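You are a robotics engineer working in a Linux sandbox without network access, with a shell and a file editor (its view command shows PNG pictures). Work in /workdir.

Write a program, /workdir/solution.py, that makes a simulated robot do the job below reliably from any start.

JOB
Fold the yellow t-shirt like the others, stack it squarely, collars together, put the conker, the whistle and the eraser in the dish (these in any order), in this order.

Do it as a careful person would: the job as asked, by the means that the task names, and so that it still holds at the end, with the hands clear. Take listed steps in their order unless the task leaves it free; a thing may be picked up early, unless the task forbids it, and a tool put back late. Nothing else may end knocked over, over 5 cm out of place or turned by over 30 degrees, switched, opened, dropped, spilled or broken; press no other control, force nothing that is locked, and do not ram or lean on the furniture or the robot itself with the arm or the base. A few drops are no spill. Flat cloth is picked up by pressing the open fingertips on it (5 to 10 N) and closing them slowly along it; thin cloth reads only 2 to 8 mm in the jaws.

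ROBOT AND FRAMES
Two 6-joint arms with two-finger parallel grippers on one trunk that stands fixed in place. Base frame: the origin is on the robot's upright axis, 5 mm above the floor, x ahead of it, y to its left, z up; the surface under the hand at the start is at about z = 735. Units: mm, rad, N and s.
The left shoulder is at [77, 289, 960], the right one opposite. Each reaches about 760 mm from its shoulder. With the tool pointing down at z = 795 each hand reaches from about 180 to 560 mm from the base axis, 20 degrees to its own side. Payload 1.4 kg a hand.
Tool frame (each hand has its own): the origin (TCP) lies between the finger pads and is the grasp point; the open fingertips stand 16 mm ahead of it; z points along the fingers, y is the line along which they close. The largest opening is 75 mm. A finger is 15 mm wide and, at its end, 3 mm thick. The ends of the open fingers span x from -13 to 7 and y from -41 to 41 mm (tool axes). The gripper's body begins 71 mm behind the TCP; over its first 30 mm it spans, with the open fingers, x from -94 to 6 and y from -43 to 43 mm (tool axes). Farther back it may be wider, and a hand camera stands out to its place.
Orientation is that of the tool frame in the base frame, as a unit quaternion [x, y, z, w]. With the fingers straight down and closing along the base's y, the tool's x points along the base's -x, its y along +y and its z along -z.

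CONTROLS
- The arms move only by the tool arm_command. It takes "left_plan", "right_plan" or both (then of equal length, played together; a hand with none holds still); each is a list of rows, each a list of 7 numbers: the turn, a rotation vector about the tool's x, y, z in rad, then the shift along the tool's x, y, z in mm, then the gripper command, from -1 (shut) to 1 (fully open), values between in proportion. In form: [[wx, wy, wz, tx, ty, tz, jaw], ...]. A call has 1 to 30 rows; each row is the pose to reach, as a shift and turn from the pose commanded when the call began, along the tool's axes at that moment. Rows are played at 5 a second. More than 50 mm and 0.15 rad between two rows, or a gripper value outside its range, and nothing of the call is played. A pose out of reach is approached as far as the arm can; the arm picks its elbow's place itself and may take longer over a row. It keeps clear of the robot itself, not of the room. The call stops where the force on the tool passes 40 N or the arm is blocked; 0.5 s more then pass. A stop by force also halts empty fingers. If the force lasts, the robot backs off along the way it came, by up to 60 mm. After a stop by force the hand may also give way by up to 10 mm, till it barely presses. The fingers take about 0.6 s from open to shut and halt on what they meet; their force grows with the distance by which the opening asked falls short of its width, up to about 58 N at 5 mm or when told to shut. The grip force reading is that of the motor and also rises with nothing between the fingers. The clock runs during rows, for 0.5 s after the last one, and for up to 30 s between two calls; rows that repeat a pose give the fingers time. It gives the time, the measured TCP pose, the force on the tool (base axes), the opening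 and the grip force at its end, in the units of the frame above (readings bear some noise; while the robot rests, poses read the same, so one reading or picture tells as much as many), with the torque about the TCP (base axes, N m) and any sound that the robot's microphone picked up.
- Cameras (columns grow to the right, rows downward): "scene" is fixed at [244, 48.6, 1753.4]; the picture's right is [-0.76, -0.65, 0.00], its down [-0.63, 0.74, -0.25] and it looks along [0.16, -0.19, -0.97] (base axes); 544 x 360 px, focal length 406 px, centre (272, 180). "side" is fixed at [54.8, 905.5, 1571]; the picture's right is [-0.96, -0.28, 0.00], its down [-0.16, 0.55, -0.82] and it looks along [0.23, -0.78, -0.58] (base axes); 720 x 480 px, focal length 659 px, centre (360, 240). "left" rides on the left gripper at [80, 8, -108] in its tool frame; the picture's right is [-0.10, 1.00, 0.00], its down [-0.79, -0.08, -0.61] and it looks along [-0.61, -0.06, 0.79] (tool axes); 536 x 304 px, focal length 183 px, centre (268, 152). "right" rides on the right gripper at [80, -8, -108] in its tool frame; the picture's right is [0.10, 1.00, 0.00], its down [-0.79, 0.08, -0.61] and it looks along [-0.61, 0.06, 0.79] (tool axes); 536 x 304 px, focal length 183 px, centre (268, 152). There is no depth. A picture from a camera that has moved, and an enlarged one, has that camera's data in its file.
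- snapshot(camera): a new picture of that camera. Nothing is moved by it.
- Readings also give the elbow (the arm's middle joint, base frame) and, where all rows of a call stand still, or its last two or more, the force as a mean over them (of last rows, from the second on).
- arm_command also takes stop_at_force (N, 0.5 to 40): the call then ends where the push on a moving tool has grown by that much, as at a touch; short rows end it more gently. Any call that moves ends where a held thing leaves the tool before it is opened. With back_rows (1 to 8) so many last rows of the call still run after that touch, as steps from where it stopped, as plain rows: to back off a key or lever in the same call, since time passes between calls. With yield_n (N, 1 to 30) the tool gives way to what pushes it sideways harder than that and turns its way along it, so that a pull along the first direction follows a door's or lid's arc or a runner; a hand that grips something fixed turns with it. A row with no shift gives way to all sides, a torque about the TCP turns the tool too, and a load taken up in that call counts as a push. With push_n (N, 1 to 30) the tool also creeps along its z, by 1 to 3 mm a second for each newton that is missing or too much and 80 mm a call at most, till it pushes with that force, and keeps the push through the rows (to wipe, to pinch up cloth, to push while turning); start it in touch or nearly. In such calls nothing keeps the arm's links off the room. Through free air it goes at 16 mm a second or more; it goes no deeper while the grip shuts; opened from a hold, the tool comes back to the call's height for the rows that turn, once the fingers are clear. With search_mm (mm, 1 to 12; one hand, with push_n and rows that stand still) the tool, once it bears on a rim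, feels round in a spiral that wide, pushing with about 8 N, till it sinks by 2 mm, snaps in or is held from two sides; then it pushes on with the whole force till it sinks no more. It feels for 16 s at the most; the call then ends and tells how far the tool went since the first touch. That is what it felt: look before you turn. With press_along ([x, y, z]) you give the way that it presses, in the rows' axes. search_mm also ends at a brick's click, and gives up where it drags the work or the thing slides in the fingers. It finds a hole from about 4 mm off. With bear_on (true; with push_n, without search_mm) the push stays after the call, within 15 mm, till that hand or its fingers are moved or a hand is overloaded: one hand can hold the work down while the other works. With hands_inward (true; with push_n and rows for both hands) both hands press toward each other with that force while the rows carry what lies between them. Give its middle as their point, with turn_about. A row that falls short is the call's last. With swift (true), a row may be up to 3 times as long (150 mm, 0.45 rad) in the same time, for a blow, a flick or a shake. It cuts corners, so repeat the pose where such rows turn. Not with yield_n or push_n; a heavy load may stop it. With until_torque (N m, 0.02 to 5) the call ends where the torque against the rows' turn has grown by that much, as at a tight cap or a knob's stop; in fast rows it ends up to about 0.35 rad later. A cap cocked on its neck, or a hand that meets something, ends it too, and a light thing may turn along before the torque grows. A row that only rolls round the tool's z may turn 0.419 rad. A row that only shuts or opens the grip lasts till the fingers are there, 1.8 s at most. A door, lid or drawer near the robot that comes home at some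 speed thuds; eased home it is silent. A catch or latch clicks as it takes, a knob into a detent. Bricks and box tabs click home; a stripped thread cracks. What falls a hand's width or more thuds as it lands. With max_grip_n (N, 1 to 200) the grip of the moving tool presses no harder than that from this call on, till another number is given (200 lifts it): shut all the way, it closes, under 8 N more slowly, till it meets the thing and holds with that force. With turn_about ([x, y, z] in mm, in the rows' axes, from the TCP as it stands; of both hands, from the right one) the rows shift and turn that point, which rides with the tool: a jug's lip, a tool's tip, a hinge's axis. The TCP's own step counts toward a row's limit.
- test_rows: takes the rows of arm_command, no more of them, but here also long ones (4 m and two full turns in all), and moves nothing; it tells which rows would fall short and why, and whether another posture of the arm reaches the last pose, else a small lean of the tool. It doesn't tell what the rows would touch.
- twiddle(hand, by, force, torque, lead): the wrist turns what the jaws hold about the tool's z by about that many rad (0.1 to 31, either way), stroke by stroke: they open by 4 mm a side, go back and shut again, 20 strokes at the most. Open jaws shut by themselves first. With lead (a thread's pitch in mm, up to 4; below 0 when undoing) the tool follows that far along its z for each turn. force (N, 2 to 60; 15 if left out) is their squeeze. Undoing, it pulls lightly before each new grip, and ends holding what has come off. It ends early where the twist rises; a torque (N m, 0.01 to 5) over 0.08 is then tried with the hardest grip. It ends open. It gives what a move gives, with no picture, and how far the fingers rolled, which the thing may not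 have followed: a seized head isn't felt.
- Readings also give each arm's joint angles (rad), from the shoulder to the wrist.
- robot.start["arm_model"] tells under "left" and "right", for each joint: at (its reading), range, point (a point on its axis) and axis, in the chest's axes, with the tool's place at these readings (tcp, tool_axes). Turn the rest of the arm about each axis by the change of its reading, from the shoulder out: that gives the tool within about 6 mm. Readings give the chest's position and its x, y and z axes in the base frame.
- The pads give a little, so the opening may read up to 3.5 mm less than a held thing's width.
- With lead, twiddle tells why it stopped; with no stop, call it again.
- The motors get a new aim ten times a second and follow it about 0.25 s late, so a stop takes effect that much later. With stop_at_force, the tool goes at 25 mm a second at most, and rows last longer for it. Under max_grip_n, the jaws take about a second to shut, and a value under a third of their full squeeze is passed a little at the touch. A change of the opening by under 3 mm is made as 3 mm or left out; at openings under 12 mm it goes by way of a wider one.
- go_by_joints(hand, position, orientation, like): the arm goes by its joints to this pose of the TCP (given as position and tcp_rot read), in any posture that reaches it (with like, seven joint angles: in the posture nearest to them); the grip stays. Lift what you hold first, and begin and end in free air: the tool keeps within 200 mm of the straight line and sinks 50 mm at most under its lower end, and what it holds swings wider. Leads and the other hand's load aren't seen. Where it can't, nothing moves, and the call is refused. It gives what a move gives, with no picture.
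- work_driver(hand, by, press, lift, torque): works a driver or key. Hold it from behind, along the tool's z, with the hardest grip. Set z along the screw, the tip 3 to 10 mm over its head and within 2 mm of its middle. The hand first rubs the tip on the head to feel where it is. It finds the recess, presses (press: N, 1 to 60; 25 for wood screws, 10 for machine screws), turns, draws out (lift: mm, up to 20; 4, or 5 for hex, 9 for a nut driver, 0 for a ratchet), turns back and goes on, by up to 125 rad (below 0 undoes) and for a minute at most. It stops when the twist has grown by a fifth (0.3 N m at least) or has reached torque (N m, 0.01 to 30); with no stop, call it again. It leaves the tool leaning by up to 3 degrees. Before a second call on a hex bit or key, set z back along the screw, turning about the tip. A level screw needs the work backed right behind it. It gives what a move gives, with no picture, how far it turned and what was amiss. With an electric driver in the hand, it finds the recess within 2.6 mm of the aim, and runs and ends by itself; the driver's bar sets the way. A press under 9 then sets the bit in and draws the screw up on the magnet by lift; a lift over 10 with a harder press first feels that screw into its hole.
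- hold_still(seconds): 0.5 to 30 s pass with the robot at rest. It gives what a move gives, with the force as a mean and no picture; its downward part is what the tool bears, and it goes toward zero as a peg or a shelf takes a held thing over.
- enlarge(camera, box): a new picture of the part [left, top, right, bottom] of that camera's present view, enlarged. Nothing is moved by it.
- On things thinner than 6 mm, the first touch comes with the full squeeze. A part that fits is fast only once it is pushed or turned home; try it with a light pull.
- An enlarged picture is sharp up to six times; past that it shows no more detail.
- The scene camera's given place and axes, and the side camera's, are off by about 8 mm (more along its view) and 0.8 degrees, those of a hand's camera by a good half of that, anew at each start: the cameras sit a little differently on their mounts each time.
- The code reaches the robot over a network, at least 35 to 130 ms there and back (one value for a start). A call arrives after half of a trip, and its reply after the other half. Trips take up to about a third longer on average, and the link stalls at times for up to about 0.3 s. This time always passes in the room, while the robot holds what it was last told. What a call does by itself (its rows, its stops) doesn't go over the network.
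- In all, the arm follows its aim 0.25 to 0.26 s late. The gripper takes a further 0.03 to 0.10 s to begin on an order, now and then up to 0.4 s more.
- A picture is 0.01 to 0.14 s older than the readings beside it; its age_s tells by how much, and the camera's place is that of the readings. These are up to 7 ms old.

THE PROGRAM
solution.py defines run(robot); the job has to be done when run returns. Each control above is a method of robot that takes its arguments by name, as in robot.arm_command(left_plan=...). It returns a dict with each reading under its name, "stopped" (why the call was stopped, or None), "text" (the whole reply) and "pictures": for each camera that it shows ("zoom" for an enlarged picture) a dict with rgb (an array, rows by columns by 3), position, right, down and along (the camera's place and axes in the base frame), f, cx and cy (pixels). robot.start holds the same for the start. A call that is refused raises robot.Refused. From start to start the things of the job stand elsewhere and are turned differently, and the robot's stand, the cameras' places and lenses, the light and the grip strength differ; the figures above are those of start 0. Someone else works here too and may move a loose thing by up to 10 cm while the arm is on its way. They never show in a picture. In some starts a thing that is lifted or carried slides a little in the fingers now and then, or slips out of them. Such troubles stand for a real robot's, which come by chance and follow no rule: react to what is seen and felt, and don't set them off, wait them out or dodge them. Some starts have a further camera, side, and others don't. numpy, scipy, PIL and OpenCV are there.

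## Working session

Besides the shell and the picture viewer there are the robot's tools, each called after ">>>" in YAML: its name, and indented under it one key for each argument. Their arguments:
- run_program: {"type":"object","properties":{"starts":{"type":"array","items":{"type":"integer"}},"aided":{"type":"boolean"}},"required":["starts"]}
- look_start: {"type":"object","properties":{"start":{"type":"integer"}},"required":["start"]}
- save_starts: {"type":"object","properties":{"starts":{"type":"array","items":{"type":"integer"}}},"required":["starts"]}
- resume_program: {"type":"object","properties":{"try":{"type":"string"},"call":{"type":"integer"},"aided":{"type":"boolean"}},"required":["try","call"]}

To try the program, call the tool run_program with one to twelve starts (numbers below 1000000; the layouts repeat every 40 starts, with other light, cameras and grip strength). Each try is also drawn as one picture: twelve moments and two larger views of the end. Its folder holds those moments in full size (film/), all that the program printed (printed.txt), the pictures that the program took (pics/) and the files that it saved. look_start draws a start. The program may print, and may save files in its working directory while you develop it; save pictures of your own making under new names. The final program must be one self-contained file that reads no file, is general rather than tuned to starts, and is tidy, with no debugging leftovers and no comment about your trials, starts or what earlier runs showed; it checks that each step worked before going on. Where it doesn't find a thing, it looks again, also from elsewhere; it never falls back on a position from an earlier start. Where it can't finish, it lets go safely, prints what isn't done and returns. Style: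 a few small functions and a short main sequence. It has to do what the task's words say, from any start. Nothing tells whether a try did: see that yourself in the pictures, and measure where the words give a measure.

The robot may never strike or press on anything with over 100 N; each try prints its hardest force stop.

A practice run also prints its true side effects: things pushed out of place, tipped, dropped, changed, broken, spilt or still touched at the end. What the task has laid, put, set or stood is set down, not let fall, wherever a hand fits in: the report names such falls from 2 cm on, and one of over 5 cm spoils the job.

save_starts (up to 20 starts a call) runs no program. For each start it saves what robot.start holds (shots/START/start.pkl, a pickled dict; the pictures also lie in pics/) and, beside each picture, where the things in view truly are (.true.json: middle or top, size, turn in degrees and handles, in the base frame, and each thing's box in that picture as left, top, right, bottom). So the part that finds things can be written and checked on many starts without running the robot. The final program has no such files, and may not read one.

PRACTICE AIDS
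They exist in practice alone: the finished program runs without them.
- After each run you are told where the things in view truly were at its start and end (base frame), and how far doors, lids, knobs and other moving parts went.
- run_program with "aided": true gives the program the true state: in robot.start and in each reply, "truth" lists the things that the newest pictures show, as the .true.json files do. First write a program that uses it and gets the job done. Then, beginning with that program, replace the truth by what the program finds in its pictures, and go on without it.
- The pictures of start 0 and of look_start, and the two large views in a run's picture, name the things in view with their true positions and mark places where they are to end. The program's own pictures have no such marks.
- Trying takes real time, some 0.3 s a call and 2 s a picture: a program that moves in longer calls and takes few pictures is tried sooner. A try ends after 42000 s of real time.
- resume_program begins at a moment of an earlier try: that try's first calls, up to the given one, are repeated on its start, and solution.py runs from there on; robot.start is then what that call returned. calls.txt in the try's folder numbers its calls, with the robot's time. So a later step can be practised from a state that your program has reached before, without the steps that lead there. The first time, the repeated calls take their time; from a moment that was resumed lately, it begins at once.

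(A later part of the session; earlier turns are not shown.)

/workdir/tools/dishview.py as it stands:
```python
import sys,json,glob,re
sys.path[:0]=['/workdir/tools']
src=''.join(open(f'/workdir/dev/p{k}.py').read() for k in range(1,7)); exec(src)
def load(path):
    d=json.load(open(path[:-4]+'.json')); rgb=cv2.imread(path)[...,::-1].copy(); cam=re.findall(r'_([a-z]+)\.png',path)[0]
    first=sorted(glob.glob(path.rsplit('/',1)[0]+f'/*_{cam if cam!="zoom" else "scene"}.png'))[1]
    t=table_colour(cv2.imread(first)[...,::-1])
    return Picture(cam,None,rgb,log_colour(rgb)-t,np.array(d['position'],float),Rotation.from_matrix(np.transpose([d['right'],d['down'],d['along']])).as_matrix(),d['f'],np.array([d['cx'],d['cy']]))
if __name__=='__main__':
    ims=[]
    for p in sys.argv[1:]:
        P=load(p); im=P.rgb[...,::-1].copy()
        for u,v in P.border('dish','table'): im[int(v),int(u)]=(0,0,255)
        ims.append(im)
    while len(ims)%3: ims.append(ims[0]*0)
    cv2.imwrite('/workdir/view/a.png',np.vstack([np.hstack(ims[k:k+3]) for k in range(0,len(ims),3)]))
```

>>> run_program:
  starts: [724,725,726,727,728,729,730,731,732,733,734,735]

```text
start 724: the program ran to its end; ended at 329 s after 161 calls; force stops 0; side effects: none; picture: runs/051_start724/film.png
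truly, at the start (base frame, mm): yellow t-shirt middle [546.0, 333.0, 744.0], its own corners (two of the hem, then the upper outer ends) [[325.0, 514.0, 744.0], [304.0, 182.0, 744.0], [645.0, 74.0, 745.0], [677.0, 578.0, 745.0]], the middle of its top edge [748.0, 320.0, 744.0], 100% lying open; conker middle [417.0, 73.0, 754.0], turned -129.0 degrees; finds dish top [341.0, -154.0, 746.0], turned -88.0 degrees; whistle middle [371.0, -31.0, 751.0], turned -123.0 degrees; eraser middle [297.0, -43.0, 750.0], turned -108.0 degrees; dish middle [341.0, -154.0, 756.0], turned -88.0 degrees; folded green t-shirt middle [574.0, -101.0, 794.0], turned -92.0 degrees; folded white t-shirt middle [577.0, -109.0, 773.0], turned -91.0 degrees; folded blue t-shirt middle [583.0, -105.0, 752.0], turned -94.0 degrees
truly, at the end (base frame, mm): yellow t-shirt middle [564.0, -106.0, 816.0], its own corners (two of the hem, then the upper outer ends) [[663.0, -58.0, 806.0], [678.0, -139.0, 806.0], [590.0, -56.0, 805.0], [592.0, -136.0, 814.0]], the middle of its top edge [669.0, -121.0, 814.0], 27% lying open; conker middle [335.0, -126.0, 758.0], turned 104.0 degrees; finds dish top [341.0, -154.0, 746.0], turned -88.0 degrees; whistle middle [352.0, -176.0, 755.0], turned -78.0 degrees; eraser middle [320.0, -171.0, 754.0], turned -88.0 degrees
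Trying again, as a small thing is no longer where it was

start 725: the program ran to its end; ended at 305 s after 140 calls; force stops 0; side effects: none; picture: runs/051_start725/film.png
truly, at the start (base frame, mm): yellow t-shirt middle [576.0, 228.0, 744.0], its own corners (two of the hem, then the upper outer ends) [[353.0, 407.0, 744.0], [336.0, 74.0, 744.0], [677.0, -30.0, 745.0], [703.0, 474.0, 745.0]], the middle of its top edge [778.0, 218.0, 744.0], 100% lying open; conker middle [433.0, -119.0, 754.0], turned -101.0 degrees; finds dish top [390.0, -280.0, 746.0], turned -103.0 degrees; whistle middle [353.0, -150.0, 751.0], turned 149.0 degrees; eraser middle [390.0, -10.0, 750.0], turned 122.0 degrees; dish middle [390.0, -280.0, 756.0], turned -103.0 degrees; folded green t-shirt middle [604.0, -220.0, 794.0], turned -87.0 degrees; folded white t-shirt middle [611.0, -225.0, 773.0], turned -86.0 degrees; folded blue t-shirt middle [614.0, -220.0, 752.0], turned -89.0 degrees
truly, at the end (base frame, mm): yellow t-shirt middle [596.0, -229.0, 817.0], its own corners (two of the hem, then the upper outer ends) [[701.0, -186.0, 806.0], [708.0, -244.0, 806.0], [619.0, -170.0, 805.0], [627.0, -269.0, 814.0]], the middle of its top edge [694.0, -224.0, 812.0], 25% lying open; conker middle [391.0, -246.0, 758.0], turned 22.0 degrees; finds dish top [390.0, -280.0, 746.0], turned -103.0 degrees; whistle middle [369.0, -300.0, 755.0], turned 75.0 degrees; eraser middle [404.0, -302.0, 754.0], turned 77.0 degrees

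start 726: the program ran to its end; ended at 424 s after 190 calls; force stops 0; side effects: none; picture: runs/051_start726/film.png
truly, at the start (base frame, mm): yellow t-shirt middle [518.0, 432.0, 751.0], its own corners (two of the hem, then the upper outer ends) [[278.0, 587.0, 751.0], [295.0, 254.0, 751.0], [645.0, 186.0, 752.0], [620.0, 690.0, 752.0]], the middle of its top edge [720.0, 443.0, 750.0], 100% lying open; conker middle [421.0, 157.0, 761.0], turned -109.0 degrees; finds dish top [386.0, -63.0, 753.0], turned -81.0 degrees; whistle middle [494.0, 158.0, 758.0], turned 3.0 degrees; eraser middle [293.0, 208.0, 757.0], turned -80.0 degrees; dish middle [386.0, -63.0, 763.0], turned -81.0 degrees; folded green t-shirt middle [595.0, -19.0, 801.0], turned -85.0 degrees; folded white t-shirt middle [599.0, -26.0, 780.0], turned -84.0 degrees; folded blue t-shirt middle [604.0, -21.0, 759.0], turned -86.0 degrees
truly, at the end (base frame, mm): yellow t-shirt middle [585.0, -19.0, 823.0], its own corners (two of the hem, then the upper outer ends) [[691.0, 39.0, 813.0], [702.0, -30.0, 813.0], [600.0, 38.0, 812.0], [612.0, -52.0, 821.0]], the middle of its top edge [688.0, -14.0, 819.0], 26% lying open; conker middle [378.0, -44.0, 765.0], turned 58.0 degrees; finds dish top [385.0, -64.0, 753.0], turned -82.0 degrees; whistle middle [355.0, -88.0, 762.0], turned -42.0 degrees; eraser middle [401.0, -82.0, 761.0], turned 99.0 degrees

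start 727: the program ran to its end; ended at 292 s after 136 calls; force stops 0; side effects: none; picture: runs/051_start727/film.png
truly, at the start (base frame, mm): yellow t-shirt middle [592.0, 191.0, 733.0], its own corners (two of the hem, then the upper outer ends) [[381.0, 383.0, 732.0], [342.0, 53.0, 733.0], [676.0, -73.0, 734.0], [735.0, 428.0, 734.0]], the middle of its top edge [793.0, 167.0, 732.0], 100% lying open; conker middle [335.0, -158.0, 743.0], turned 176.0 degrees; finds dish top [379.0, -309.0, 735.0], turned -93.0 degrees; whistle middle [349.0, -57.0, 740.0], turned -10.0 degrees; eraser middle [424.0, -48.0, 739.0], turned -29.0 degrees; dish middle [379.0, -309.0, 745.0], turned -93.0 degrees; folded green t-shirt middle [582.0, -209.0, 783.0], turned -91.0 degrees; folded white t-shirt middle [588.0, -214.0, 761.0], turned -90.0 degrees; folded blue t-shirt middle [592.0, -210.0, 741.0], turned -92.0 degrees
truly, at the end (base frame, mm): yellow t-shirt middle [574.0, -212.0, 807.0], its own corners (two of the hem, then the upper outer ends) [[678.0, -159.0, 795.0], [682.0, -233.0, 795.0], [603.0, -156.0, 794.0], [593.0, -244.0, 813.0]], the middle of its top edge [671.0, -223.0, 811.0], 26% lying open; conker middle [376.0, -277.0, 747.0], turned -135.0 degrees; finds dish top [382.0, -307.0, 735.0], turned -94.0 degrees; whistle middle [369.0, -327.0, 744.0], turned 95.0 degrees; eraser middle [400.0, -330.0, 743.0], turned 85.0 degrees

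start 728: the program ran to its end; ended at 289 s after 136 calls; force stops 0; side effects: none; picture: runs/051_start728/film.png
truly, at the start (base frame, mm): yellow t-shirt middle [506.0, 297.0, 743.0], its own corners (two of the hem, then the upper outer ends) [[271.0, 458.0, 742.0], [278.0, 126.0, 743.0], [626.0, 47.0, 744.0], [616.0, 551.0, 744.0]], the middle of its top edge [709.0, 301.0, 742.0], 100% lying open; conker middle [394.0, -104.0, 753.0], turned -7.0 degrees; finds dish top [362.0, -211.0, 745.0], turned -80.0 degrees; whistle middle [317.0, 35.0, 750.0], turned 61.0 degrees; eraser middle [389.0, 41.0, 749.0], turned 10.0 degrees; dish middle [362.0, -211.0, 755.0], turned -80.0 degrees; folded green t-shirt middle [575.0, -96.0, 793.0], turned -80.0 degrees; folded white t-shirt middle [581.0, -98.0, 771.0], turned -79.0 degrees; folded blue t-shirt middle [586.0, -93.0, 751.0], turned -81.0 degrees
truly, at the end (base frame, mm): yellow t-shirt middle [566.0, -100.0, 814.0], its own corners (two of the hem, then the upper outer ends) [[667.0, -55.0, 806.0], [693.0, -119.0, 804.0], [604.0, -42.0, 804.0], [587.0, -141.0, 812.0]], the middle of its top edge [662.0, -83.0, 814.0], 26% lying open; conker middle [358.0, -181.0, 757.0], turned 40.0 degrees; finds dish top [362.0, -211.0, 745.0], turned -80.0 degrees; whistle middle [393.0, -220.0, 754.0], turned 147.0 degrees; eraser middle [350.0, -234.0, 753.0], turned -81.0 degrees

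start 729: the program ran to its end; ended at 295 s after 142 calls; force stops 0; side effects: none; picture: runs/051_start729/film.png
truly, at the start (base frame, mm): yellow t-shirt middle [470.0, 291.0, 748.0], its own corners (two of the hem, then the upper outer ends) [[252.0, 475.0, 748.0], [226.0, 143.0, 748.0], [564.0, 31.0, 749.0], [604.0, 534.0, 749.0]], the middle of its top edge [672.0, 275.0, 748.0], 100% lying open; conker middle [294.0, -64.0, 758.0], turned 30.0 degrees; finds dish top [290.0, -250.0, 750.0], turned 77.0 degrees; whistle middle [286.0, -1.0, 755.0], turned 174.0 degrees; eraser middle [355.0, 2.0, 754.0], turned -32.0 degrees; dish middle [290.0, -250.0, 760.0], turned 77.0 degrees; folded green t-shirt middle [509.0, -185.0, 798.0], turned -91.0 degrees; folded white t-shirt middle [514.0, -192.0, 777.0], turned -90.0 degrees; folded blue t-shirt middle [518.0, -188.0, 756.0], turned -92.0 degrees
truly, at the end (base frame, mm): yellow t-shirt middle [504.0, -187.0, 821.0], its own corners (two of the hem, then the upper outer ends) [[607.0, -113.0, 810.0], [608.0, -190.0, 810.0], [528.0, -125.0, 809.0], [534.0, -211.0, 818.0]], the middle of its top edge [605.0, -188.0, 824.0], 26% lying open; conker middle [292.0, -216.0, 762.0], turned 62.0 degrees; finds dish top [290.0, -250.0, 750.0], turned 77.0 degrees; whistle middle [300.0, -273.0, 759.0], turned 81.0 degrees; eraser middle [262.0, -267.0, 758.0], turned -101.0 degrees
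Trying again, as a small thing is no longer where it was

start 730: the program ran to its end; ended at 300 s after 140 calls; force stops 0; side effects: none; picture: runs/051_start730/film.png
truly, at the start (base frame, mm): yellow t-shirt middle [576.0, 249.0, 740.0], its own corners (two of the hem, then the upper outer ends) [[356.0, 430.0, 740.0], [334.0, 98.0, 740.0], [674.0, -10.0, 741.0], [707.0, 493.0, 741.0]], the middle of its top edge [778.0, 236.0, 740.0], 100% lying open; conker middle [404.0, -177.0, 750.0], turned -95.0 degrees; finds dish top [411.0, -279.0, 742.0], turned -85.0 degrees; whistle middle [463.0, -173.0, 747.0], turned -173.0 degrees; eraser middle [400.0, -95.0, 746.0], turned -64.0 degrees; dish middle [411.0, -279.0, 752.0], turned -85.0 degrees
truly, at the end (base frame, mm): yellow t-shirt middle [628.0, -216.0, 813.0], its own corners (two of the hem, then the upper outer ends) [[722.0, -131.0, 802.0], [731.0, -207.0, 802.0], [644.0, -150.0, 801.0], [662.0, -246.0, 810.0]], the middle of its top edge [732.0, -205.0, 816.0], 25% lying open; conker middle [402.0, -251.0, 754.0], turned 7.0 degrees; finds dish top [410.0, -279.0, 742.0], turned -85.0 degrees; whistle middle [423.0, -293.0, 751.0], turned -77.0 degrees; eraser middle [385.0, -296.0, 750.0], turned -85.0 degrees

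start 731: the program ran to its end; ended at 309 s after 144 calls; force stops 0; side effects: none; picture: runs/051_start731/film.png
truly, at the start (base frame, mm): yellow t-shirt middle [494.0, 306.0, 746.0], its own corners (two of the hem, then the upper outer ends) [[255.0, 461.0, 746.0], [271.0, 128.0, 746.0], [621.0, 59.0, 747.0], [597.0, 564.0, 747.0]], the middle of its top edge [697.0, 316.0, 745.0], 100% lying open; conker middle [271.0, -15.0, 756.0], turned 19.0 degrees; finds dish top [335.0, -154.0, 748.0], turned -178.0 degrees; whistle middle [467.0, 4.0, 753.0], turned -75.0 degrees; eraser middle [339.0, 48.0, 752.0], turned -11.0 degrees; dish middle [335.0, -154.0, 758.0], turned -178.0 degrees; folded green t-shirt middle [557.0, -155.0, 796.0], turned -82.0 degrees; folded white t-shirt middle [564.0, -159.0, 775.0], turned -81.0 degrees; folded blue t-shirt middle [567.0, -154.0, 754.0], turned -83.0 degrees
truly, at the end (base frame, mm): yellow t-shirt middle [549.0, -158.0, 819.0], its own corners (two of the hem, then the upper outer ends) [[636.0, -76.0, 808.0], [648.0, -162.0, 807.0], [589.0, -100.0, 807.0], [575.0, -199.0, 815.0]], the middle of its top edge [654.0, -141.0, 817.0], 25% lying open; conker middle [372.0, -161.0, 760.0], turned 104.0 degrees; finds dish top [336.0, -154.0, 748.0], turned -178.0 degrees; whistle middle [325.0, -177.0, 757.0], turned 37.0 degrees; eraser middle [323.0, -142.0, 756.0], turned 2.0 degrees

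start 732: the program ran to its end; ended at 255 s after 130 calls; force stops 0; side effects: none; picture: runs/051_start732/film.png
truly, at the start (base frame, mm): yellow t-shirt middle [483.0, 201.0, 746.0], its own corners (two of the hem, then the upper outer ends) [[271.0, 393.0, 746.0], [234.0, 62.0, 747.0], [569.0, -62.0, 747.0], [625.0, 439.0, 747.0]], the middle of its top edge [684.0, 179.0, 746.0], 100% lying open; conker middle [401.0, -21.0, 756.0], turned 74.0 degrees; finds dish top [280.0, -260.0, 748.0], turned -102.0 degrees; whistle middle [245.0, -112.0, 753.0], turned -158.0 degrees; eraser middle [286.0, -17.0, 752.0], turned 10.0 degrees; folded green t-shirt middle [493.0, -196.0, 796.0], turned -83.0 degrees; folded white t-shirt middle [500.0, -197.0, 775.0], turned -82.0 degrees; dish middle [280.0, -260.0, 758.0], turned -102.0 degrees; folded blue t-shirt middle [505.0, -190.0, 754.0], turned -85.0 degrees; folding card middle [769.0, -175.0, 877.0], turned -90.0 degrees
truly, at the end (base frame, mm): yellow t-shirt middle [480.0, -199.0, 819.0], its own corners (two of the hem, then the upper outer ends) [[573.0, -150.0, 808.0], [574.0, -188.0, 808.0], [510.0, -131.0, 807.0], [516.0, -232.0, 816.0]], the middle of its top edge [589.0, -197.0, 811.0], 26% lying open; conker middle [289.0, -228.0, 760.0], turned -41.0 degrees; finds dish top [283.0, -261.0, 748.0], turned -102.0 degrees; whistle middle [265.0, -279.0, 757.0], turned -89.0 degrees; eraser middle [300.0, -283.0, 756.0], turned 94.0 degrees

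start 733: the program ran to its end; ended at 318 s after 149 calls; force stops 0; side effects: none; picture: runs/051_start733/film.png
truly, at the start (base frame, mm): yellow t-shirt middle [549.0, 273.0, 743.0], its own corners (two of the hem, then the upper outer ends) [[334.0, 461.0, 743.0], [303.0, 130.0, 743.0], [639.0, 11.0, 744.0], [687.0, 513.0, 744.0]], the middle of its top edge [751.0, 254.0, 743.0], 100% lying open; conker middle [364.0, -81.0, 753.0], turned -176.0 degrees; finds dish top [359.0, -269.0, 745.0], turned -95.0 degrees; whistle middle [432.0, -43.0, 750.0], turned 1.0 degrees; eraser middle [344.0, -14.0, 749.0], turned -15.0 degrees; dish middle [359.0, -269.0, 755.0], turned -95.0 degrees; folded green t-shirt middle [567.0, -204.0, 793.0], turned -92.0 degrees; folded white t-shirt middle [573.0, -211.0, 772.0], turned -91.0 degrees; folded blue t-shirt middle [576.0, -207.0, 751.0], turned -94.0 degrees
truly, at the end (base frame, mm): yellow t-shirt middle [558.0, -211.0, 815.0], its own corners (two of the hem, then the upper outer ends) [[667.0, -154.0, 805.0], [658.0, -234.0, 805.0], [585.0, -170.0, 804.0], [578.0, -244.0, 813.0]], the middle of its top edge [664.0, -202.0, 811.0], 28% lying open; conker middle [356.0, -235.0, 757.0], turned -134.0 degrees; finds dish top [361.0, -267.0, 745.0], turned -97.0 degrees; whistle middle [331.0, -278.0, 754.0], turned -71.0 degrees; eraser middle [364.0, -288.0, 753.0], turned -80.0 degrees
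Trying again, as a small thing is no longer where it was

start 734: the program ran to its end; ended at 261 s after 127 calls; force stops 0; side effects: none; picture: runs/051_start734/film.png
truly, at the start (base frame, mm): yellow t-shirt middle [479.0, 170.0, 750.0], its own corners (two of the hem, then the upper outer ends) [[278.0, 372.0, 749.0], [223.0, 44.0, 750.0], [551.0, -97.0, 750.0], [633.0, 401.0, 751.0]], the middle of its top edge [679.0, 137.0, 749.0], 100% lying open; conker middle [304.0, -75.0, 760.0], turned -6.0 degrees; finds dish top [268.0, -314.0, 752.0], turned -96.0 degrees; whistle middle [381.0, -30.0, 757.0], turned -143.0 degrees; eraser middle [390.0, -100.0, 756.0], turned -112.0 degrees; folded green t-shirt middle [471.0, -276.0, 800.0], turned -90.0 degrees; folded white t-shirt middle [478.0, -278.0, 778.0], turned -89.0 degrees; folded blue t-shirt middle [483.0, -274.0, 758.0], turned -91.0 degrees; dish middle [268.0, -314.0, 762.0], turned -96.0 degrees; folding card middle [742.0, -218.0, 880.0], turned -97.0 degrees
truly, at the end (base frame, mm): yellow t-shirt middle [466.0, -274.0, 823.0], its own corners (two of the hem, then the upper outer ends) [[564.0, -213.0, 813.0], [561.0, -271.0, 811.0], [505.0, -209.0, 811.0], [500.0, -302.0, 819.0]], the middle of its top edge [571.0, -281.0, 816.0], 26% lying open; conker middle [268.0, -286.0, 764.0], turned -101.0 degrees; finds dish top [268.0, -314.0, 752.0], turned -96.0 degrees; whistle middle [248.0, -333.0, 761.0], turned 110.0 degrees; eraser middle [280.0, -334.0, 760.0], turned 70.0 degrees; dish middle [268.0, -314.0, 762.0], turned -96.0 degrees

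start 735: the program ran to its end; ended at 399 s after 186 calls; force stops 0; side effects: none; picture: runs/051_start735/film.png
truly, at the start (base frame, mm): yellow t-shirt middle [551.0, 352.0, 736.0], its own corners (two of the hem, then the upper outer ends) [[341.0, 545.0, 735.0], [301.0, 215.0, 736.0], [634.0, 88.0, 736.0], [695.0, 589.0, 736.0]], the middle of its top edge [752.0, 328.0, 735.0], 100% lying open; conker middle [408.0, 101.0, 746.0], turned -139.0 degrees; finds dish top [352.0, -157.0, 738.0], turned -74.0 degrees; whistle middle [413.0, 29.0, 743.0], turned 35.0 degrees; eraser middle [336.0, 129.0, 742.0], turned 33.0 degrees; dish middle [352.0, -157.0, 748.0], turned -74.0 degrees; folded green t-shirt middle [580.0, -106.0, 786.0], turned -94.0 degrees; folded white t-shirt middle [586.0, -111.0, 764.0], turned -93.0 degrees; folded blue t-shirt middle [590.0, -107.0, 744.0], turned -96.0 degrees
truly, at the end (base frame, mm): yellow t-shirt middle [569.0, -105.0, 809.0], its own corners (two of the hem, then the upper outer ends) [[671.0, -66.0, 797.0], [665.0, -118.0, 797.0], [605.0, -51.0, 797.0], [589.0, -138.0, 805.0]], the middle of its top edge [680.0, -109.0, 804.0], 27% lying open; conker middle [341.0, -129.0, 750.0], turned 99.0 degrees; finds dish top [351.0, -157.0, 738.0], turned -74.0 degrees; whistle middle [334.0, -188.0, 747.0], turned 109.0 degrees; eraser middle [369.0, -174.0, 746.0], turned -58.0 degrees
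Trying again, as a small thing is no longer where it was
```

```bash
cd /workdir && python3 tools/fin.py 051; python3 tools/prot.py 051; grep -c go_by runs/051*/calls.txt | grep -v :0
```

```text
724 edges off [ -3. -16.] [-3.  3.] size [224. 199.] green [223. 181.]
725 edges off [ 3. -7.] [-3. -3.] size [218. 186.] green [224. 181.]
726 edges off [ 0. -4.] [-0.  5.] size [224. 190.] green [224. 181.]
727 edges off [-0. -9.] [0. 3.] size [219. 191.] green [219. 179.]
728 edges off [  2. -10.] [ 2. -1.] size [221. 191.] green [221. 181.]
729 edges off [ 8. -5.] [ 9. 10.] size [222. 198.] green [221. 183.]
730 edges off [ 4. -4.] [5. 0.] size [225. 185.] green [224. 182.]
731 edges off [ 3. -5.] [-1.  9.] size [218. 196.] green [221. 182.]
732 edges off [-7. -6.] [-4.  5.] size [222. 188.] green [219. 178.]
733 edges off [  5. -15.] [6. 9.] size [224. 207.] green [223. 182.]
734 edges off [4. 2.] [ 9. 14.] size [224. 191.] green [219. 179.]
735 edges off [ 1. -2.] [8. 6.] size [229. 191.] green [221. 182.]
12 yellow pct 10/50/90 [[1.0, 6.0, 1.0, 1.0], [2.0, 9.0, 4.0, 2.0], [3.0, 12.0, 8.0, 5.0]] green [2.  7.  2.  2.5]
runs/051_start735/calls.txt:2
```

View /workdir/view/a.png

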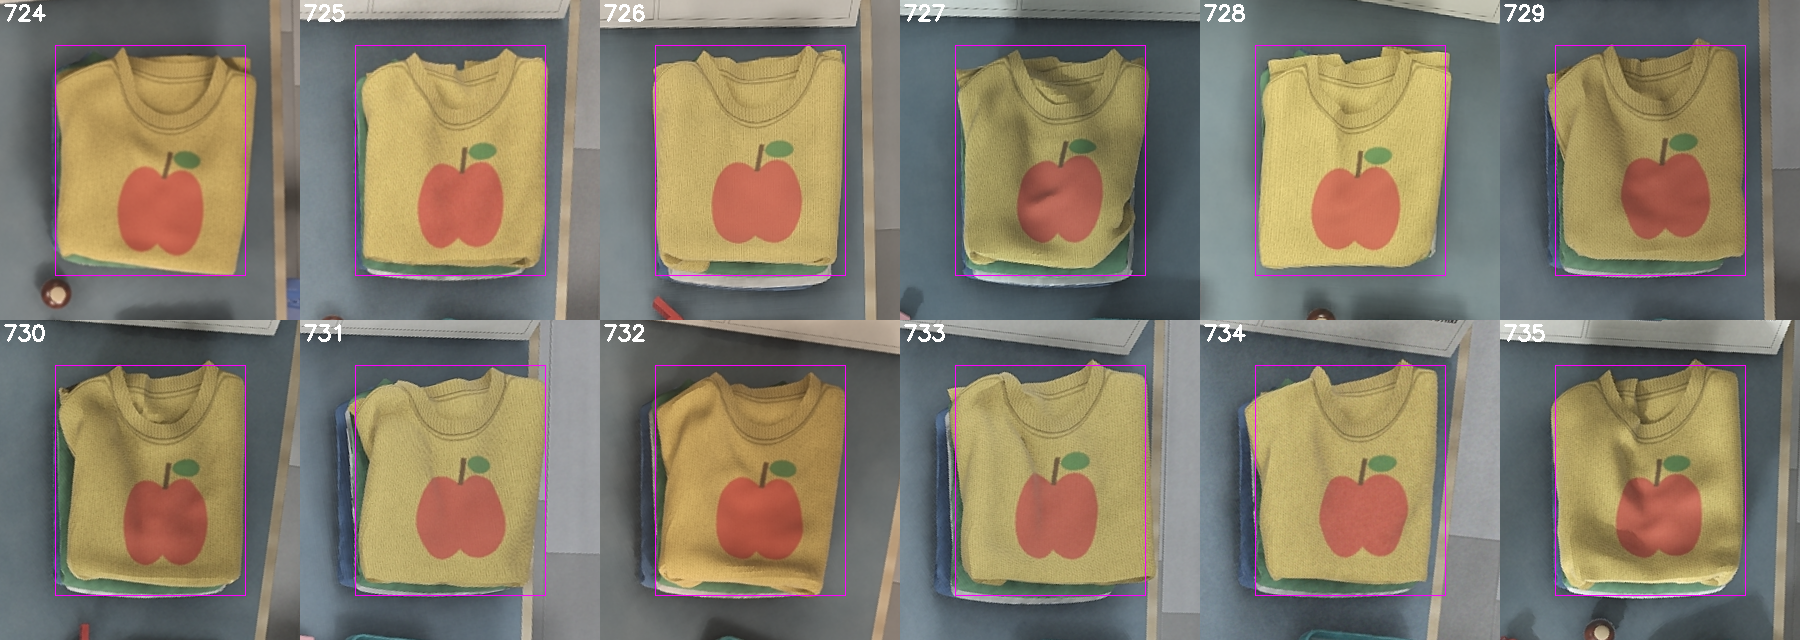

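>>> run_program:
  starts: [736,737,738,739,740,741,742,743,744,745,746,747]

```text
start 736: the program ran to its end; ended at 307 s after 148 calls; force stops 0; side effects: none; picture: runs/052_start736/film.png
truly, at the start (base frame, mm): yellow t-shirt middle [536.0, 227.0, 743.0], its own corners (two of the hem, then the upper outer ends) [[341.0, 435.0, 743.0], [276.0, 108.0, 743.0], [599.0, -43.0, 744.0], [697.0, 452.0, 744.0]], the middle of its top edge [735.0, 187.0, 743.0], 100% lying open; conker middle [316.0, -184.0, 753.0], turned 138.0 degrees; finds dish top [324.0, -292.0, 745.0], turned -96.0 degrees; whistle middle [429.0, 4.0, 750.0], turned 15.0 degrees; eraser middle [329.0, -12.0, 749.0], turned -58.0 degrees; dish middle [324.0, -292.0, 755.0], turned -96.0 degrees; folded green t-shirt middle [557.0, -189.0, 793.0], turned -105.0 degrees; folded white t-shirt middle [558.0, -202.0, 772.0], turned -104.0 degrees; folded blue t-shirt middle [565.0, -199.0, 751.0], turned -106.0 degrees
truly, at the end (base frame, mm): yellow t-shirt middle [547.0, -190.0, 816.0], its own corners (two of the hem, then the upper outer ends) [[648.0, -191.0, 805.0], [636.0, -224.0, 805.0], [592.0, -146.0, 804.0], [558.0, -233.0, 816.0]], the middle of its top edge [649.0, -218.0, 805.0], 27% lying open; conker middle [325.0, -255.0, 757.0], turned -50.0 degrees; finds dish top [324.0, -292.0, 745.0], turned -96.0 degrees; whistle middle [340.0, -311.0, 754.0], turned -79.0 degrees; eraser middle [307.0, -312.0, 753.0], turned 85.0 degrees
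Trying again, as a small thing is no longer where it was

start 737: the program ran to its end; ended at 277 s after 131 calls; force stops 0; side effects: none; picture: runs/052_start737/film.png
truly, at the start (base frame, mm): yellow t-shirt middle [576.0, 220.0, 744.0], its own corners (two of the hem, then the upper outer ends) [[371.0, 419.0, 743.0], [322.0, 89.0, 744.0], [652.0, -46.0, 744.0], [726.0, 453.0, 744.0]], the middle of its top edge [776.0, 190.0, 743.0], 100% lying open; conker middle [322.0, -169.0, 753.0], turned 15.0 degrees; finds dish top [341.0, -282.0, 745.0], turned -97.0 degrees; whistle middle [320.0, 13.0, 750.0], turned -132.0 degrees; eraser middle [469.0, 20.0, 749.0], turned -77.0 degrees; dish middle [341.0, -282.0, 755.0], turned -97.0 degrees; folded green t-shirt middle [560.0, -211.0, 793.0], turned -89.0 degrees; folded white t-shirt middle [567.0, -214.0, 772.0], turned -88.0 degrees; folded blue t-shirt middle [572.0, -210.0, 751.0], turned -91.0 degrees
truly, at the end (base frame, mm): yellow t-shirt middle [553.0, -211.0, 815.0], its own corners (two of the hem, then the upper outer ends) [[662.0, -176.0, 806.0], [666.0, -247.0, 805.0], [597.0, -160.0, 805.0], [578.0, -251.0, 814.0]], the middle of its top edge [653.0, -211.0, 814.0], 26% lying open; conker middle [342.0, -257.0, 757.0], turned -43.0 degrees; finds dish top [341.0, -282.0, 745.0], turned -97.0 degrees; whistle middle [349.0, -311.0, 754.0], turned 86.0 degrees; eraser middle [314.0, -298.0, 753.0], turned -97.0 degrees

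start 738: the program ran to its end; ended at 275 s after 133 calls; force stops 0; side effects: none; picture: runs/052_start738/film.png
truly, at the start (base frame, mm): yellow t-shirt middle [524.0, 272.0, 739.0], its own corners (two of the hem, then the upper outer ends) [[286.0, 429.0, 738.0], [300.0, 96.0, 739.0], [650.0, 25.0, 740.0], [628.0, 530.0, 740.0]], the middle of its top edge [727.0, 281.0, 738.0], 100% lying open; conker middle [390.0, -120.0, 749.0], turned 136.0 degrees; finds dish top [383.0, -268.0, 741.0], turned -84.0 degrees; whistle middle [391.0, -43.0, 746.0], turned -149.0 degrees; eraser middle [310.0, -64.0, 745.0], turned -75.0 degrees; dish middle [383.0, -268.0, 751.0], turned -84.0 degrees; folded green t-shirt middle [578.0, -185.0, 789.0], turned -83.0 degrees; folded white t-shirt middle [585.0, -190.0, 767.0], turned -82.0 degrees; folded blue t-shirt middle [588.0, -186.0, 747.0], turned -85.0 degrees
truly, at the end (base frame, mm): yellow t-shirt middle [563.0, -190.0, 811.0], its own corners (two of the hem, then the upper outer ends) [[658.0, -130.0, 801.0], [661.0, -177.0, 800.0], [597.0, -130.0, 800.0], [594.0, -228.0, 808.0]], the middle of its top edge [669.0, -170.0, 813.0], 25% lying open; conker middle [375.0, -235.0, 753.0], turned -168.0 degrees; finds dish top [383.0, -268.0, 741.0], turned -84.0 degrees; whistle middle [366.0, -287.0, 750.0], turned 135.0 degrees; eraser middle [396.0, -281.0, 749.0], turned -98.0 degrees

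start 739: the program ran to its end; ended at 364 s after 168 calls; force stops 0; side effects: none; picture: runs/052_start739/film.png
truly, at the start (base frame, mm): yellow t-shirt middle [485.0, 421.0, 741.0], its own corners (two of the hem, then the upper outer ends) [[239.0, 567.0, 740.0], [269.0, 235.0, 741.0], [621.0, 180.0, 741.0], [577.0, 683.0, 741.0]], the middle of its top edge [687.0, 439.0, 740.0], 100% lying open; conker middle [344.0, -21.0, 750.0], turned -56.0 degrees; finds dish top [390.0, -130.0, 742.0], turned -81.0 degrees; whistle middle [446.0, 136.0, 747.0], turned -85.0 degrees; eraser middle [344.0, 141.0, 746.0], turned 152.0 degrees; dish middle [390.0, -130.0, 752.0], turned -81.0 degrees; folded green t-shirt middle [595.0, -10.0, 790.0], turned -79.0 degrees; folded white t-shirt middle [602.0, -12.0, 769.0], turned -78.0 degrees; folded blue t-shirt middle [607.0, -7.0, 748.0], turned -81.0 degrees
truly, at the end (base frame, mm): yellow t-shirt middle [587.0, -15.0, 812.0], its own corners (two of the hem, then the upper outer ends) [[685.0, 30.0, 802.0], [678.0, -3.0, 802.0], [611.0, 36.0, 802.0], [621.0, -47.0, 810.0]], the middle of its top edge [689.0, 19.0, 809.0], 27% lying open; conker middle [385.0, -97.0, 754.0], turned 148.0 degrees; finds dish top [389.0, -130.0, 742.0], turned -81.0 degrees; whistle middle [371.0, -152.0, 751.0], turned -80.0 degrees; eraser middle [408.0, -141.0, 750.0], turned 93.0 degrees

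start 740: the program ran to its end; ended at 283 s after 135 calls; force stops 0; side effects: none; picture: runs/052_start740/film.png
truly, at the start (base frame, mm): yellow t-shirt middle [460.0, 310.0, 735.0], its own corners (two of the hem, then the upper outer ends) [[215.0, 458.0, 735.0], [242.0, 126.0, 735.0], [593.0, 68.0, 736.0], [554.0, 571.0, 736.0]], the middle of its top edge [662.0, 326.0, 735.0], 100% lying open; conker middle [413.0, -15.0, 745.0], turned -90.0 degrees; finds dish top [403.0, -217.0, 737.0], turned -81.0 degrees; whistle middle [358.0, -89.0, 742.0], turned 63.0 degrees; eraser middle [297.0, 24.0, 741.0], turned 105.0 degrees; dish middle [403.0, -217.0, 747.0], turned -81.0 degrees
truly, at the end (base frame, mm): yellow t-shirt middle [590.0, -126.0, 807.0], its own corners (two of the hem, then the upper outer ends) [[688.0, -62.0, 798.0], [700.0, -129.0, 797.0], [606.0, -66.0, 797.0], [624.0, -163.0, 805.0]], the middle of its top edge [689.0, -106.0, 803.0], 27% lying open; conker middle [397.0, -185.0, 749.0], turned 57.0 degrees; finds dish top [403.0, -217.0, 737.0], turned -81.0 degrees; whistle middle [380.0, -245.0, 746.0], turned -30.0 degrees; eraser middle [427.0, -239.0, 745.0], turned -65.0 degrees

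start 741: the program ran to its end; ended at 319 s after 153 calls; force stops 0; side effects: none; picture: runs/052_start741/film.png
truly, at the start (base frame, mm): yellow t-shirt middle [564.0, 347.0, 740.0], its own corners (two of the hem, then the upper outer ends) [[345.0, 530.0, 740.0], [320.0, 198.0, 740.0], [659.0, 86.0, 741.0], [697.0, 590.0, 741.0]], the middle of its top edge [766.0, 331.0, 739.0], 100% lying open; conker middle [408.0, 12.0, 750.0], turned -27.0 degrees; finds dish top [367.0, -172.0, 742.0], turned -91.0 degrees; whistle middle [327.0, -19.0, 747.0], turned 118.0 degrees; eraser middle [384.0, 152.0, 746.0], turned 8.0 degrees; dish middle [367.0, -172.0, 752.0], turned -91.0 degrees; folded green t-shirt middle [588.0, -97.0, 790.0], turned -95.0 degrees; folded white t-shirt middle [591.0, -107.0, 769.0], turned -94.0 degrees; folded blue t-shirt middle [597.0, -103.0, 748.0], turned -97.0 degrees
truly, at the end (base frame, mm): yellow t-shirt middle [581.0, -107.0, 812.0], its own corners (two of the hem, then the upper outer ends) [[689.0, -82.0, 802.0], [687.0, -149.0, 802.0], [626.0, -65.0, 801.0], [597.0, -144.0, 810.0]], the middle of its top edge [679.0, -109.0, 807.0], 27% lying open; conker middle [371.0, -141.0, 754.0], turned -28.0 degrees; finds dish top [369.0, -170.0, 742.0], turned -92.0 degrees; whistle middle [350.0, -191.0, 751.0], turned 108.0 degrees; eraser middle [381.0, -189.0, 750.0], turned 88.0 degrees

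start 742: the program ran to its end; ended at 265 s after 130 calls; force stops 0; side effects: none; picture: runs/052_start742/film.png
truly, at the start (base frame, mm): yellow t-shirt middle [543.0, 237.0, 745.0], its own corners (two of the hem, then the upper outer ends) [[313.0, 407.0, 744.0], [309.0, 74.0, 745.0], [654.0, -17.0, 746.0], [661.0, 488.0, 746.0]], the middle of its top edge [745.0, 234.0, 744.0], 100% lying open; conker middle [403.0, -110.0, 755.0], turned 121.0 degrees; finds dish top [374.0, -277.0, 747.0], turned -94.0 degrees; whistle middle [332.0, -105.0, 752.0], turned -139.0 degrees; eraser middle [438.0, 18.0, 751.0], turned -14.0 degrees; dish middle [374.0, -277.0, 757.0], turned -94.0 degrees; folded green t-shirt middle [578.0, -176.0, 795.0], turned -86.0 degrees; folded white t-shirt middle [584.0, -182.0, 773.0], turned -85.0 degrees; folded blue t-shirt middle [587.0, -177.0, 753.0], turned -88.0 degrees
truly, at the end (base frame, mm): yellow t-shirt middle [569.0, -177.0, 817.0], its own corners (two of the hem, then the upper outer ends) [[675.0, -118.0, 807.0], [690.0, -195.0, 806.0], [590.0, -116.0, 806.0], [591.0, -217.0, 814.0]], the middle of its top edge [669.0, -176.0, 819.0], 27% lying open; conker middle [377.0, -251.0, 759.0], turned 170.0 degrees; finds dish top [374.0, -277.0, 747.0], turned -94.0 degrees; whistle middle [348.0, -301.0, 756.0], turned -49.0 degrees; eraser middle [389.0, -298.0, 755.0], turned -109.0 degrees

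start 743: the program ran to its end; ended at 344 s after 166 calls; force stops 0; side effects: none; picture: runs/052_start743/film.png
truly, at the start (base frame, mm): yellow t-shirt middle [561.0, 333.0, 745.0], its own corners (two of the hem, then the upper outer ends) [[343.0, 518.0, 744.0], [316.0, 186.0, 745.0], [654.0, 72.0, 745.0], [695.0, 575.0, 745.0]], the middle of its top edge [763.0, 316.0, 744.0], 100% lying open; conker middle [321.0, -30.0, 754.0], turned -92.0 degrees; finds dish top [372.0, -184.0, 746.0], turned -94.0 degrees; whistle middle [433.0, 36.0, 751.0], turned 69.0 degrees; eraser middle [334.0, 87.0, 750.0], turned 48.0 degrees; dish middle [372.0, -184.0, 756.0], turned -94.0 degrees; folded green t-shirt middle [574.0, -132.0, 794.0], turned -89.0 degrees; folded white t-shirt middle [580.0, -134.0, 773.0], turned -88.0 degrees; folded blue t-shirt middle [586.0, -130.0, 752.0], turned -90.0 degrees
truly, at the end (base frame, mm): yellow t-shirt middle [564.0, -129.0, 817.0], its own corners (two of the hem, then the upper outer ends) [[668.0, -72.0, 807.0], [678.0, -147.0, 806.0], [587.0, -66.0, 806.0], [591.0, -170.0, 814.0]], the middle of its top edge [667.0, -132.0, 812.0], 26% lying open; conker middle [370.0, -154.0, 758.0], turned -88.0 degrees; finds dish top [372.0, -184.0, 746.0], turned -93.0 degrees; whistle middle [354.0, -203.0, 755.0], turned 120.0 degrees; eraser middle [377.0, -213.0, 754.0], turned 86.0 degrees

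start 744: the program ran to its end; ended at 376 s after 175 calls; force stops 0; side effects: none; picture: runs/052_start744/film.png
truly, at the start (base frame, mm): yellow t-shirt middle [480.0, 430.0, 751.0], its own corners (two of the hem, then the upper outer ends) [[241.0, 587.0, 750.0], [255.0, 254.0, 751.0], [605.0, 183.0, 751.0], [583.0, 687.0, 751.0]], the middle of its top edge [682.0, 439.0, 750.0], 100% lying open; conker middle [322.0, 94.0, 760.0], turned 171.0 degrees; finds dish top [401.0, -102.0, 752.0], turned -83.0 degrees; whistle middle [422.0, 39.0, 757.0], turned 8.0 degrees; eraser middle [502.0, 157.0, 756.0], turned -46.0 degrees; dish middle [401.0, -102.0, 762.0], turned -83.0 degrees; folded green t-shirt middle [593.0, 7.0, 800.0], turned -81.0 degrees; folded white t-shirt middle [600.0, 3.0, 779.0], turned -80.0 degrees; folded blue t-shirt middle [604.0, 8.0, 758.0], turned -83.0 degrees
truly, at the end (base frame, mm): yellow t-shirt middle [589.0, 2.0, 822.0], its own corners (two of the hem, then the upper outer ends) [[678.0, 34.0, 812.0], [691.0, 7.0, 812.0], [615.0, 62.0, 812.0], [615.0, -32.0, 820.0]], the middle of its top edge [699.0, 23.0, 812.0], 27% lying open; conker middle [401.0, -72.0, 764.0], turned 130.0 degrees; finds dish top [405.0, -102.0, 752.0], turned -85.0 degrees; whistle middle [434.0, -97.0, 761.0], turned 96.0 degrees; eraser middle [391.0, -125.0, 760.0], turned 98.0 degrees

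start 745: the program ran to its end; ended at 264 s after 130 calls; force stops 0; side effects: none; picture: runs/052_start745/film.png
truly, at the start (base frame, mm): yellow t-shirt middle [497.0, 254.0, 735.0], its own corners (two of the hem, then the upper outer ends) [[273.0, 430.0, 735.0], [259.0, 97.0, 735.0], [602.0, -3.0, 736.0], [623.0, 501.0, 736.0]], the middle of its top edge [700.0, 245.0, 735.0], 100% lying open; conker middle [283.0, -32.0, 745.0], turned -23.0 degrees; finds dish top [312.0, -241.0, 737.0], turned -86.0 degrees; whistle middle [443.0, -7.0, 742.0], turned -127.0 degrees; eraser middle [343.0, -32.0, 741.0], turned 6.0 degrees; dish middle [312.0, -241.0, 747.0], turned -86.0 degrees; folded green t-shirt middle [532.0, -176.0, 785.0], turned -82.0 degrees; folded white t-shirt middle [538.0, -177.0, 764.0], turned -81.0 degrees; folded blue t-shirt middle [543.0, -172.0, 743.0], turned -84.0 degrees
truly, at the end (base frame, mm): yellow t-shirt middle [529.0, -178.0, 808.0], its own corners (two of the hem, then the upper outer ends) [[626.0, -110.0, 797.0], [636.0, -178.0, 797.0], [553.0, -113.0, 796.0], [557.0, -215.0, 805.0]], the middle of its top edge [635.0, -173.0, 809.0], 25% lying open; conker middle [309.0, -211.0, 749.0], turned 88.0 degrees; finds dish top [311.0, -241.0, 737.0], turned -86.0 degrees; whistle middle [324.0, -254.0, 746.0], turned -73.0 degrees; eraser middle [296.0, -265.0, 745.0], turned -86.0 degrees

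start 746: the program ran to its end; ended at 276 s after 138 calls; force stops 0; side effects: none; picture: runs/052_start746/film.png
truly, at the start (base frame, mm): yellow t-shirt middle [608.0, 279.0, 736.0], its own corners (two of the hem, then the upper outer ends) [[410.0, 485.0, 736.0], [349.0, 158.0, 736.0], [674.0, 10.0, 737.0], [767.0, 506.0, 737.0]], the middle of its top edge [807.0, 242.0, 736.0], 100% lying open; conker middle [304.0, -87.0, 746.0], turned 29.0 degrees; finds dish top [372.0, -205.0, 738.0], turned -96.0 degrees; whistle middle [383.0, -88.0, 743.0], turned 39.0 degrees; eraser middle [414.0, -1.0, 742.0], turned -132.0 degrees; dish middle [372.0, -205.0, 748.0], turned -96.0 degrees; folded green t-shirt middle [598.0, -102.0, 786.0], turned -104.0 degrees; folded white t-shirt middle [599.0, -114.0, 765.0], turned -102.0 degrees; folded blue t-shirt middle [605.0, -111.0, 744.0], turned -105.0 degrees
truly, at the end (base frame, mm): yellow t-shirt middle [587.0, -102.0, 810.0], its own corners (two of the hem, then the upper outer ends) [[695.0, -82.0, 798.0], [695.0, -177.0, 798.0], [629.0, -69.0, 797.0], [599.0, -133.0, 804.0]], the middle of its top edge [683.0, -114.0, 807.0], 27% lying open; conker middle [374.0, -177.0, 750.0], turned 29.0 degrees; finds dish top [372.0, -205.0, 738.0], turned -96.0 degrees; whistle middle [386.0, -227.0, 747.0], turned 108.0 degrees; eraser middle [347.0, -217.0, 746.0], turned -95.0 degrees

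start 747: the program ran to its end; ended at 307 s after 144 calls; force stops 0; side effects: none; picture: runs/052_start747/film.png
truly, at the start (base frame, mm): yellow t-shirt middle [547.0, 187.0, 748.0], its own corners (two of the hem, then the upper outer ends) [[343.0, 387.0, 747.0], [293.0, 57.0, 748.0], [623.0, -79.0, 748.0], [698.0, 420.0, 748.0]], the middle of its top edge [748.0, 157.0, 747.0], 100% lying open; conker middle [326.0, -188.0, 757.0], turned -96.0 degrees; finds dish top [306.0, -293.0, 749.0], turned -94.0 degrees; whistle middle [393.0, -11.0, 754.0], turned -30.0 degrees; eraser middle [320.0, -40.0, 753.0], turned -31.0 degrees; dish middle [306.0, -293.0, 759.0], turned -94.0 degrees; folded green t-shirt middle [537.0, -216.0, 797.0], turned -75.0 degrees; folded white t-shirt middle [543.0, -223.0, 776.0], turned -74.0 degrees; folded blue t-shirt middle [547.0, -214.0, 755.0], turned -77.0 degrees
truly, at the end (base frame, mm): yellow t-shirt middle [530.0, -221.0, 820.0], its own corners (two of the hem, then the upper outer ends) [[605.0, -142.0, 810.0], [626.0, -227.0, 811.0], [602.0, -185.0, 809.0], [554.0, -249.0, 821.0]], the middle of its top edge [625.0, -180.0, 817.0], 28% lying open; conker middle [302.0, -265.0, 761.0], turned 75.0 degrees; finds dish top [304.0, -293.0, 749.0], turned -95.0 degrees; whistle middle [277.0, -309.0, 758.0], turned -109.0 degrees; eraser middle [311.0, -314.0, 757.0], turned 85.0 degrees; dish middle [304.0, -293.0, 759.0], turned -95.0 degrees
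```

```bash
cd /workdir && python3 tools/fin.py 052; python3 tools/prot.py 052; grep -c go_by runs/052*/calls.txt | grep -v :0
```

```text
736 edges off [ 1. -7.] [ 2. -2.] size [220. 187.] green [219. 182.]
737 edges off [ 2. -8.] [-0.  5.] size [216. 192.] green [218. 179.]
738 edges off [-2. -3.] [0. 6.] size [222. 188.] green [219. 179.]
739 edges off [ 1. -5.] [5. 5.] size [227. 191.] green [223. 181.]
740 edges off [2. 1.] [ 2. 11.] size [219. 189.] green [219. 180.]
741 edges off [  6. -16.] [ 2. -4.] size [216. 191.] green [220. 179.]
742 edges off [ 3. -2.] [-1.  9.] size [218. 191.] green [222. 180.]
743 edges off [-1.  4.] [1. 9.] size [222. 185.] green [220. 181.]
744 edges off [ 4. -5.] [13.  1.] size [235. 190.] green [226. 184.]
745 edges off [ 5. -5.] [6. 6.] size [218. 189.] green [217. 178.]
746 edges off [-0. -6.] [2. 2.] size [222. 190.] green [220. 182.]
747 edges off [ -2. -15.] [ 1. 20.] size [228. 219.] green [225. 185.]
12 yellow pct 10/50/90 [[0.0, 5.0, 0.0, 1.0], [1.0, 8.0, 2.0, 3.0], [5.0, 11.0, 4.0, 7.0]] green [2.  7.5 2.5 2.5]
runs/052_start746/calls.txt:2
```

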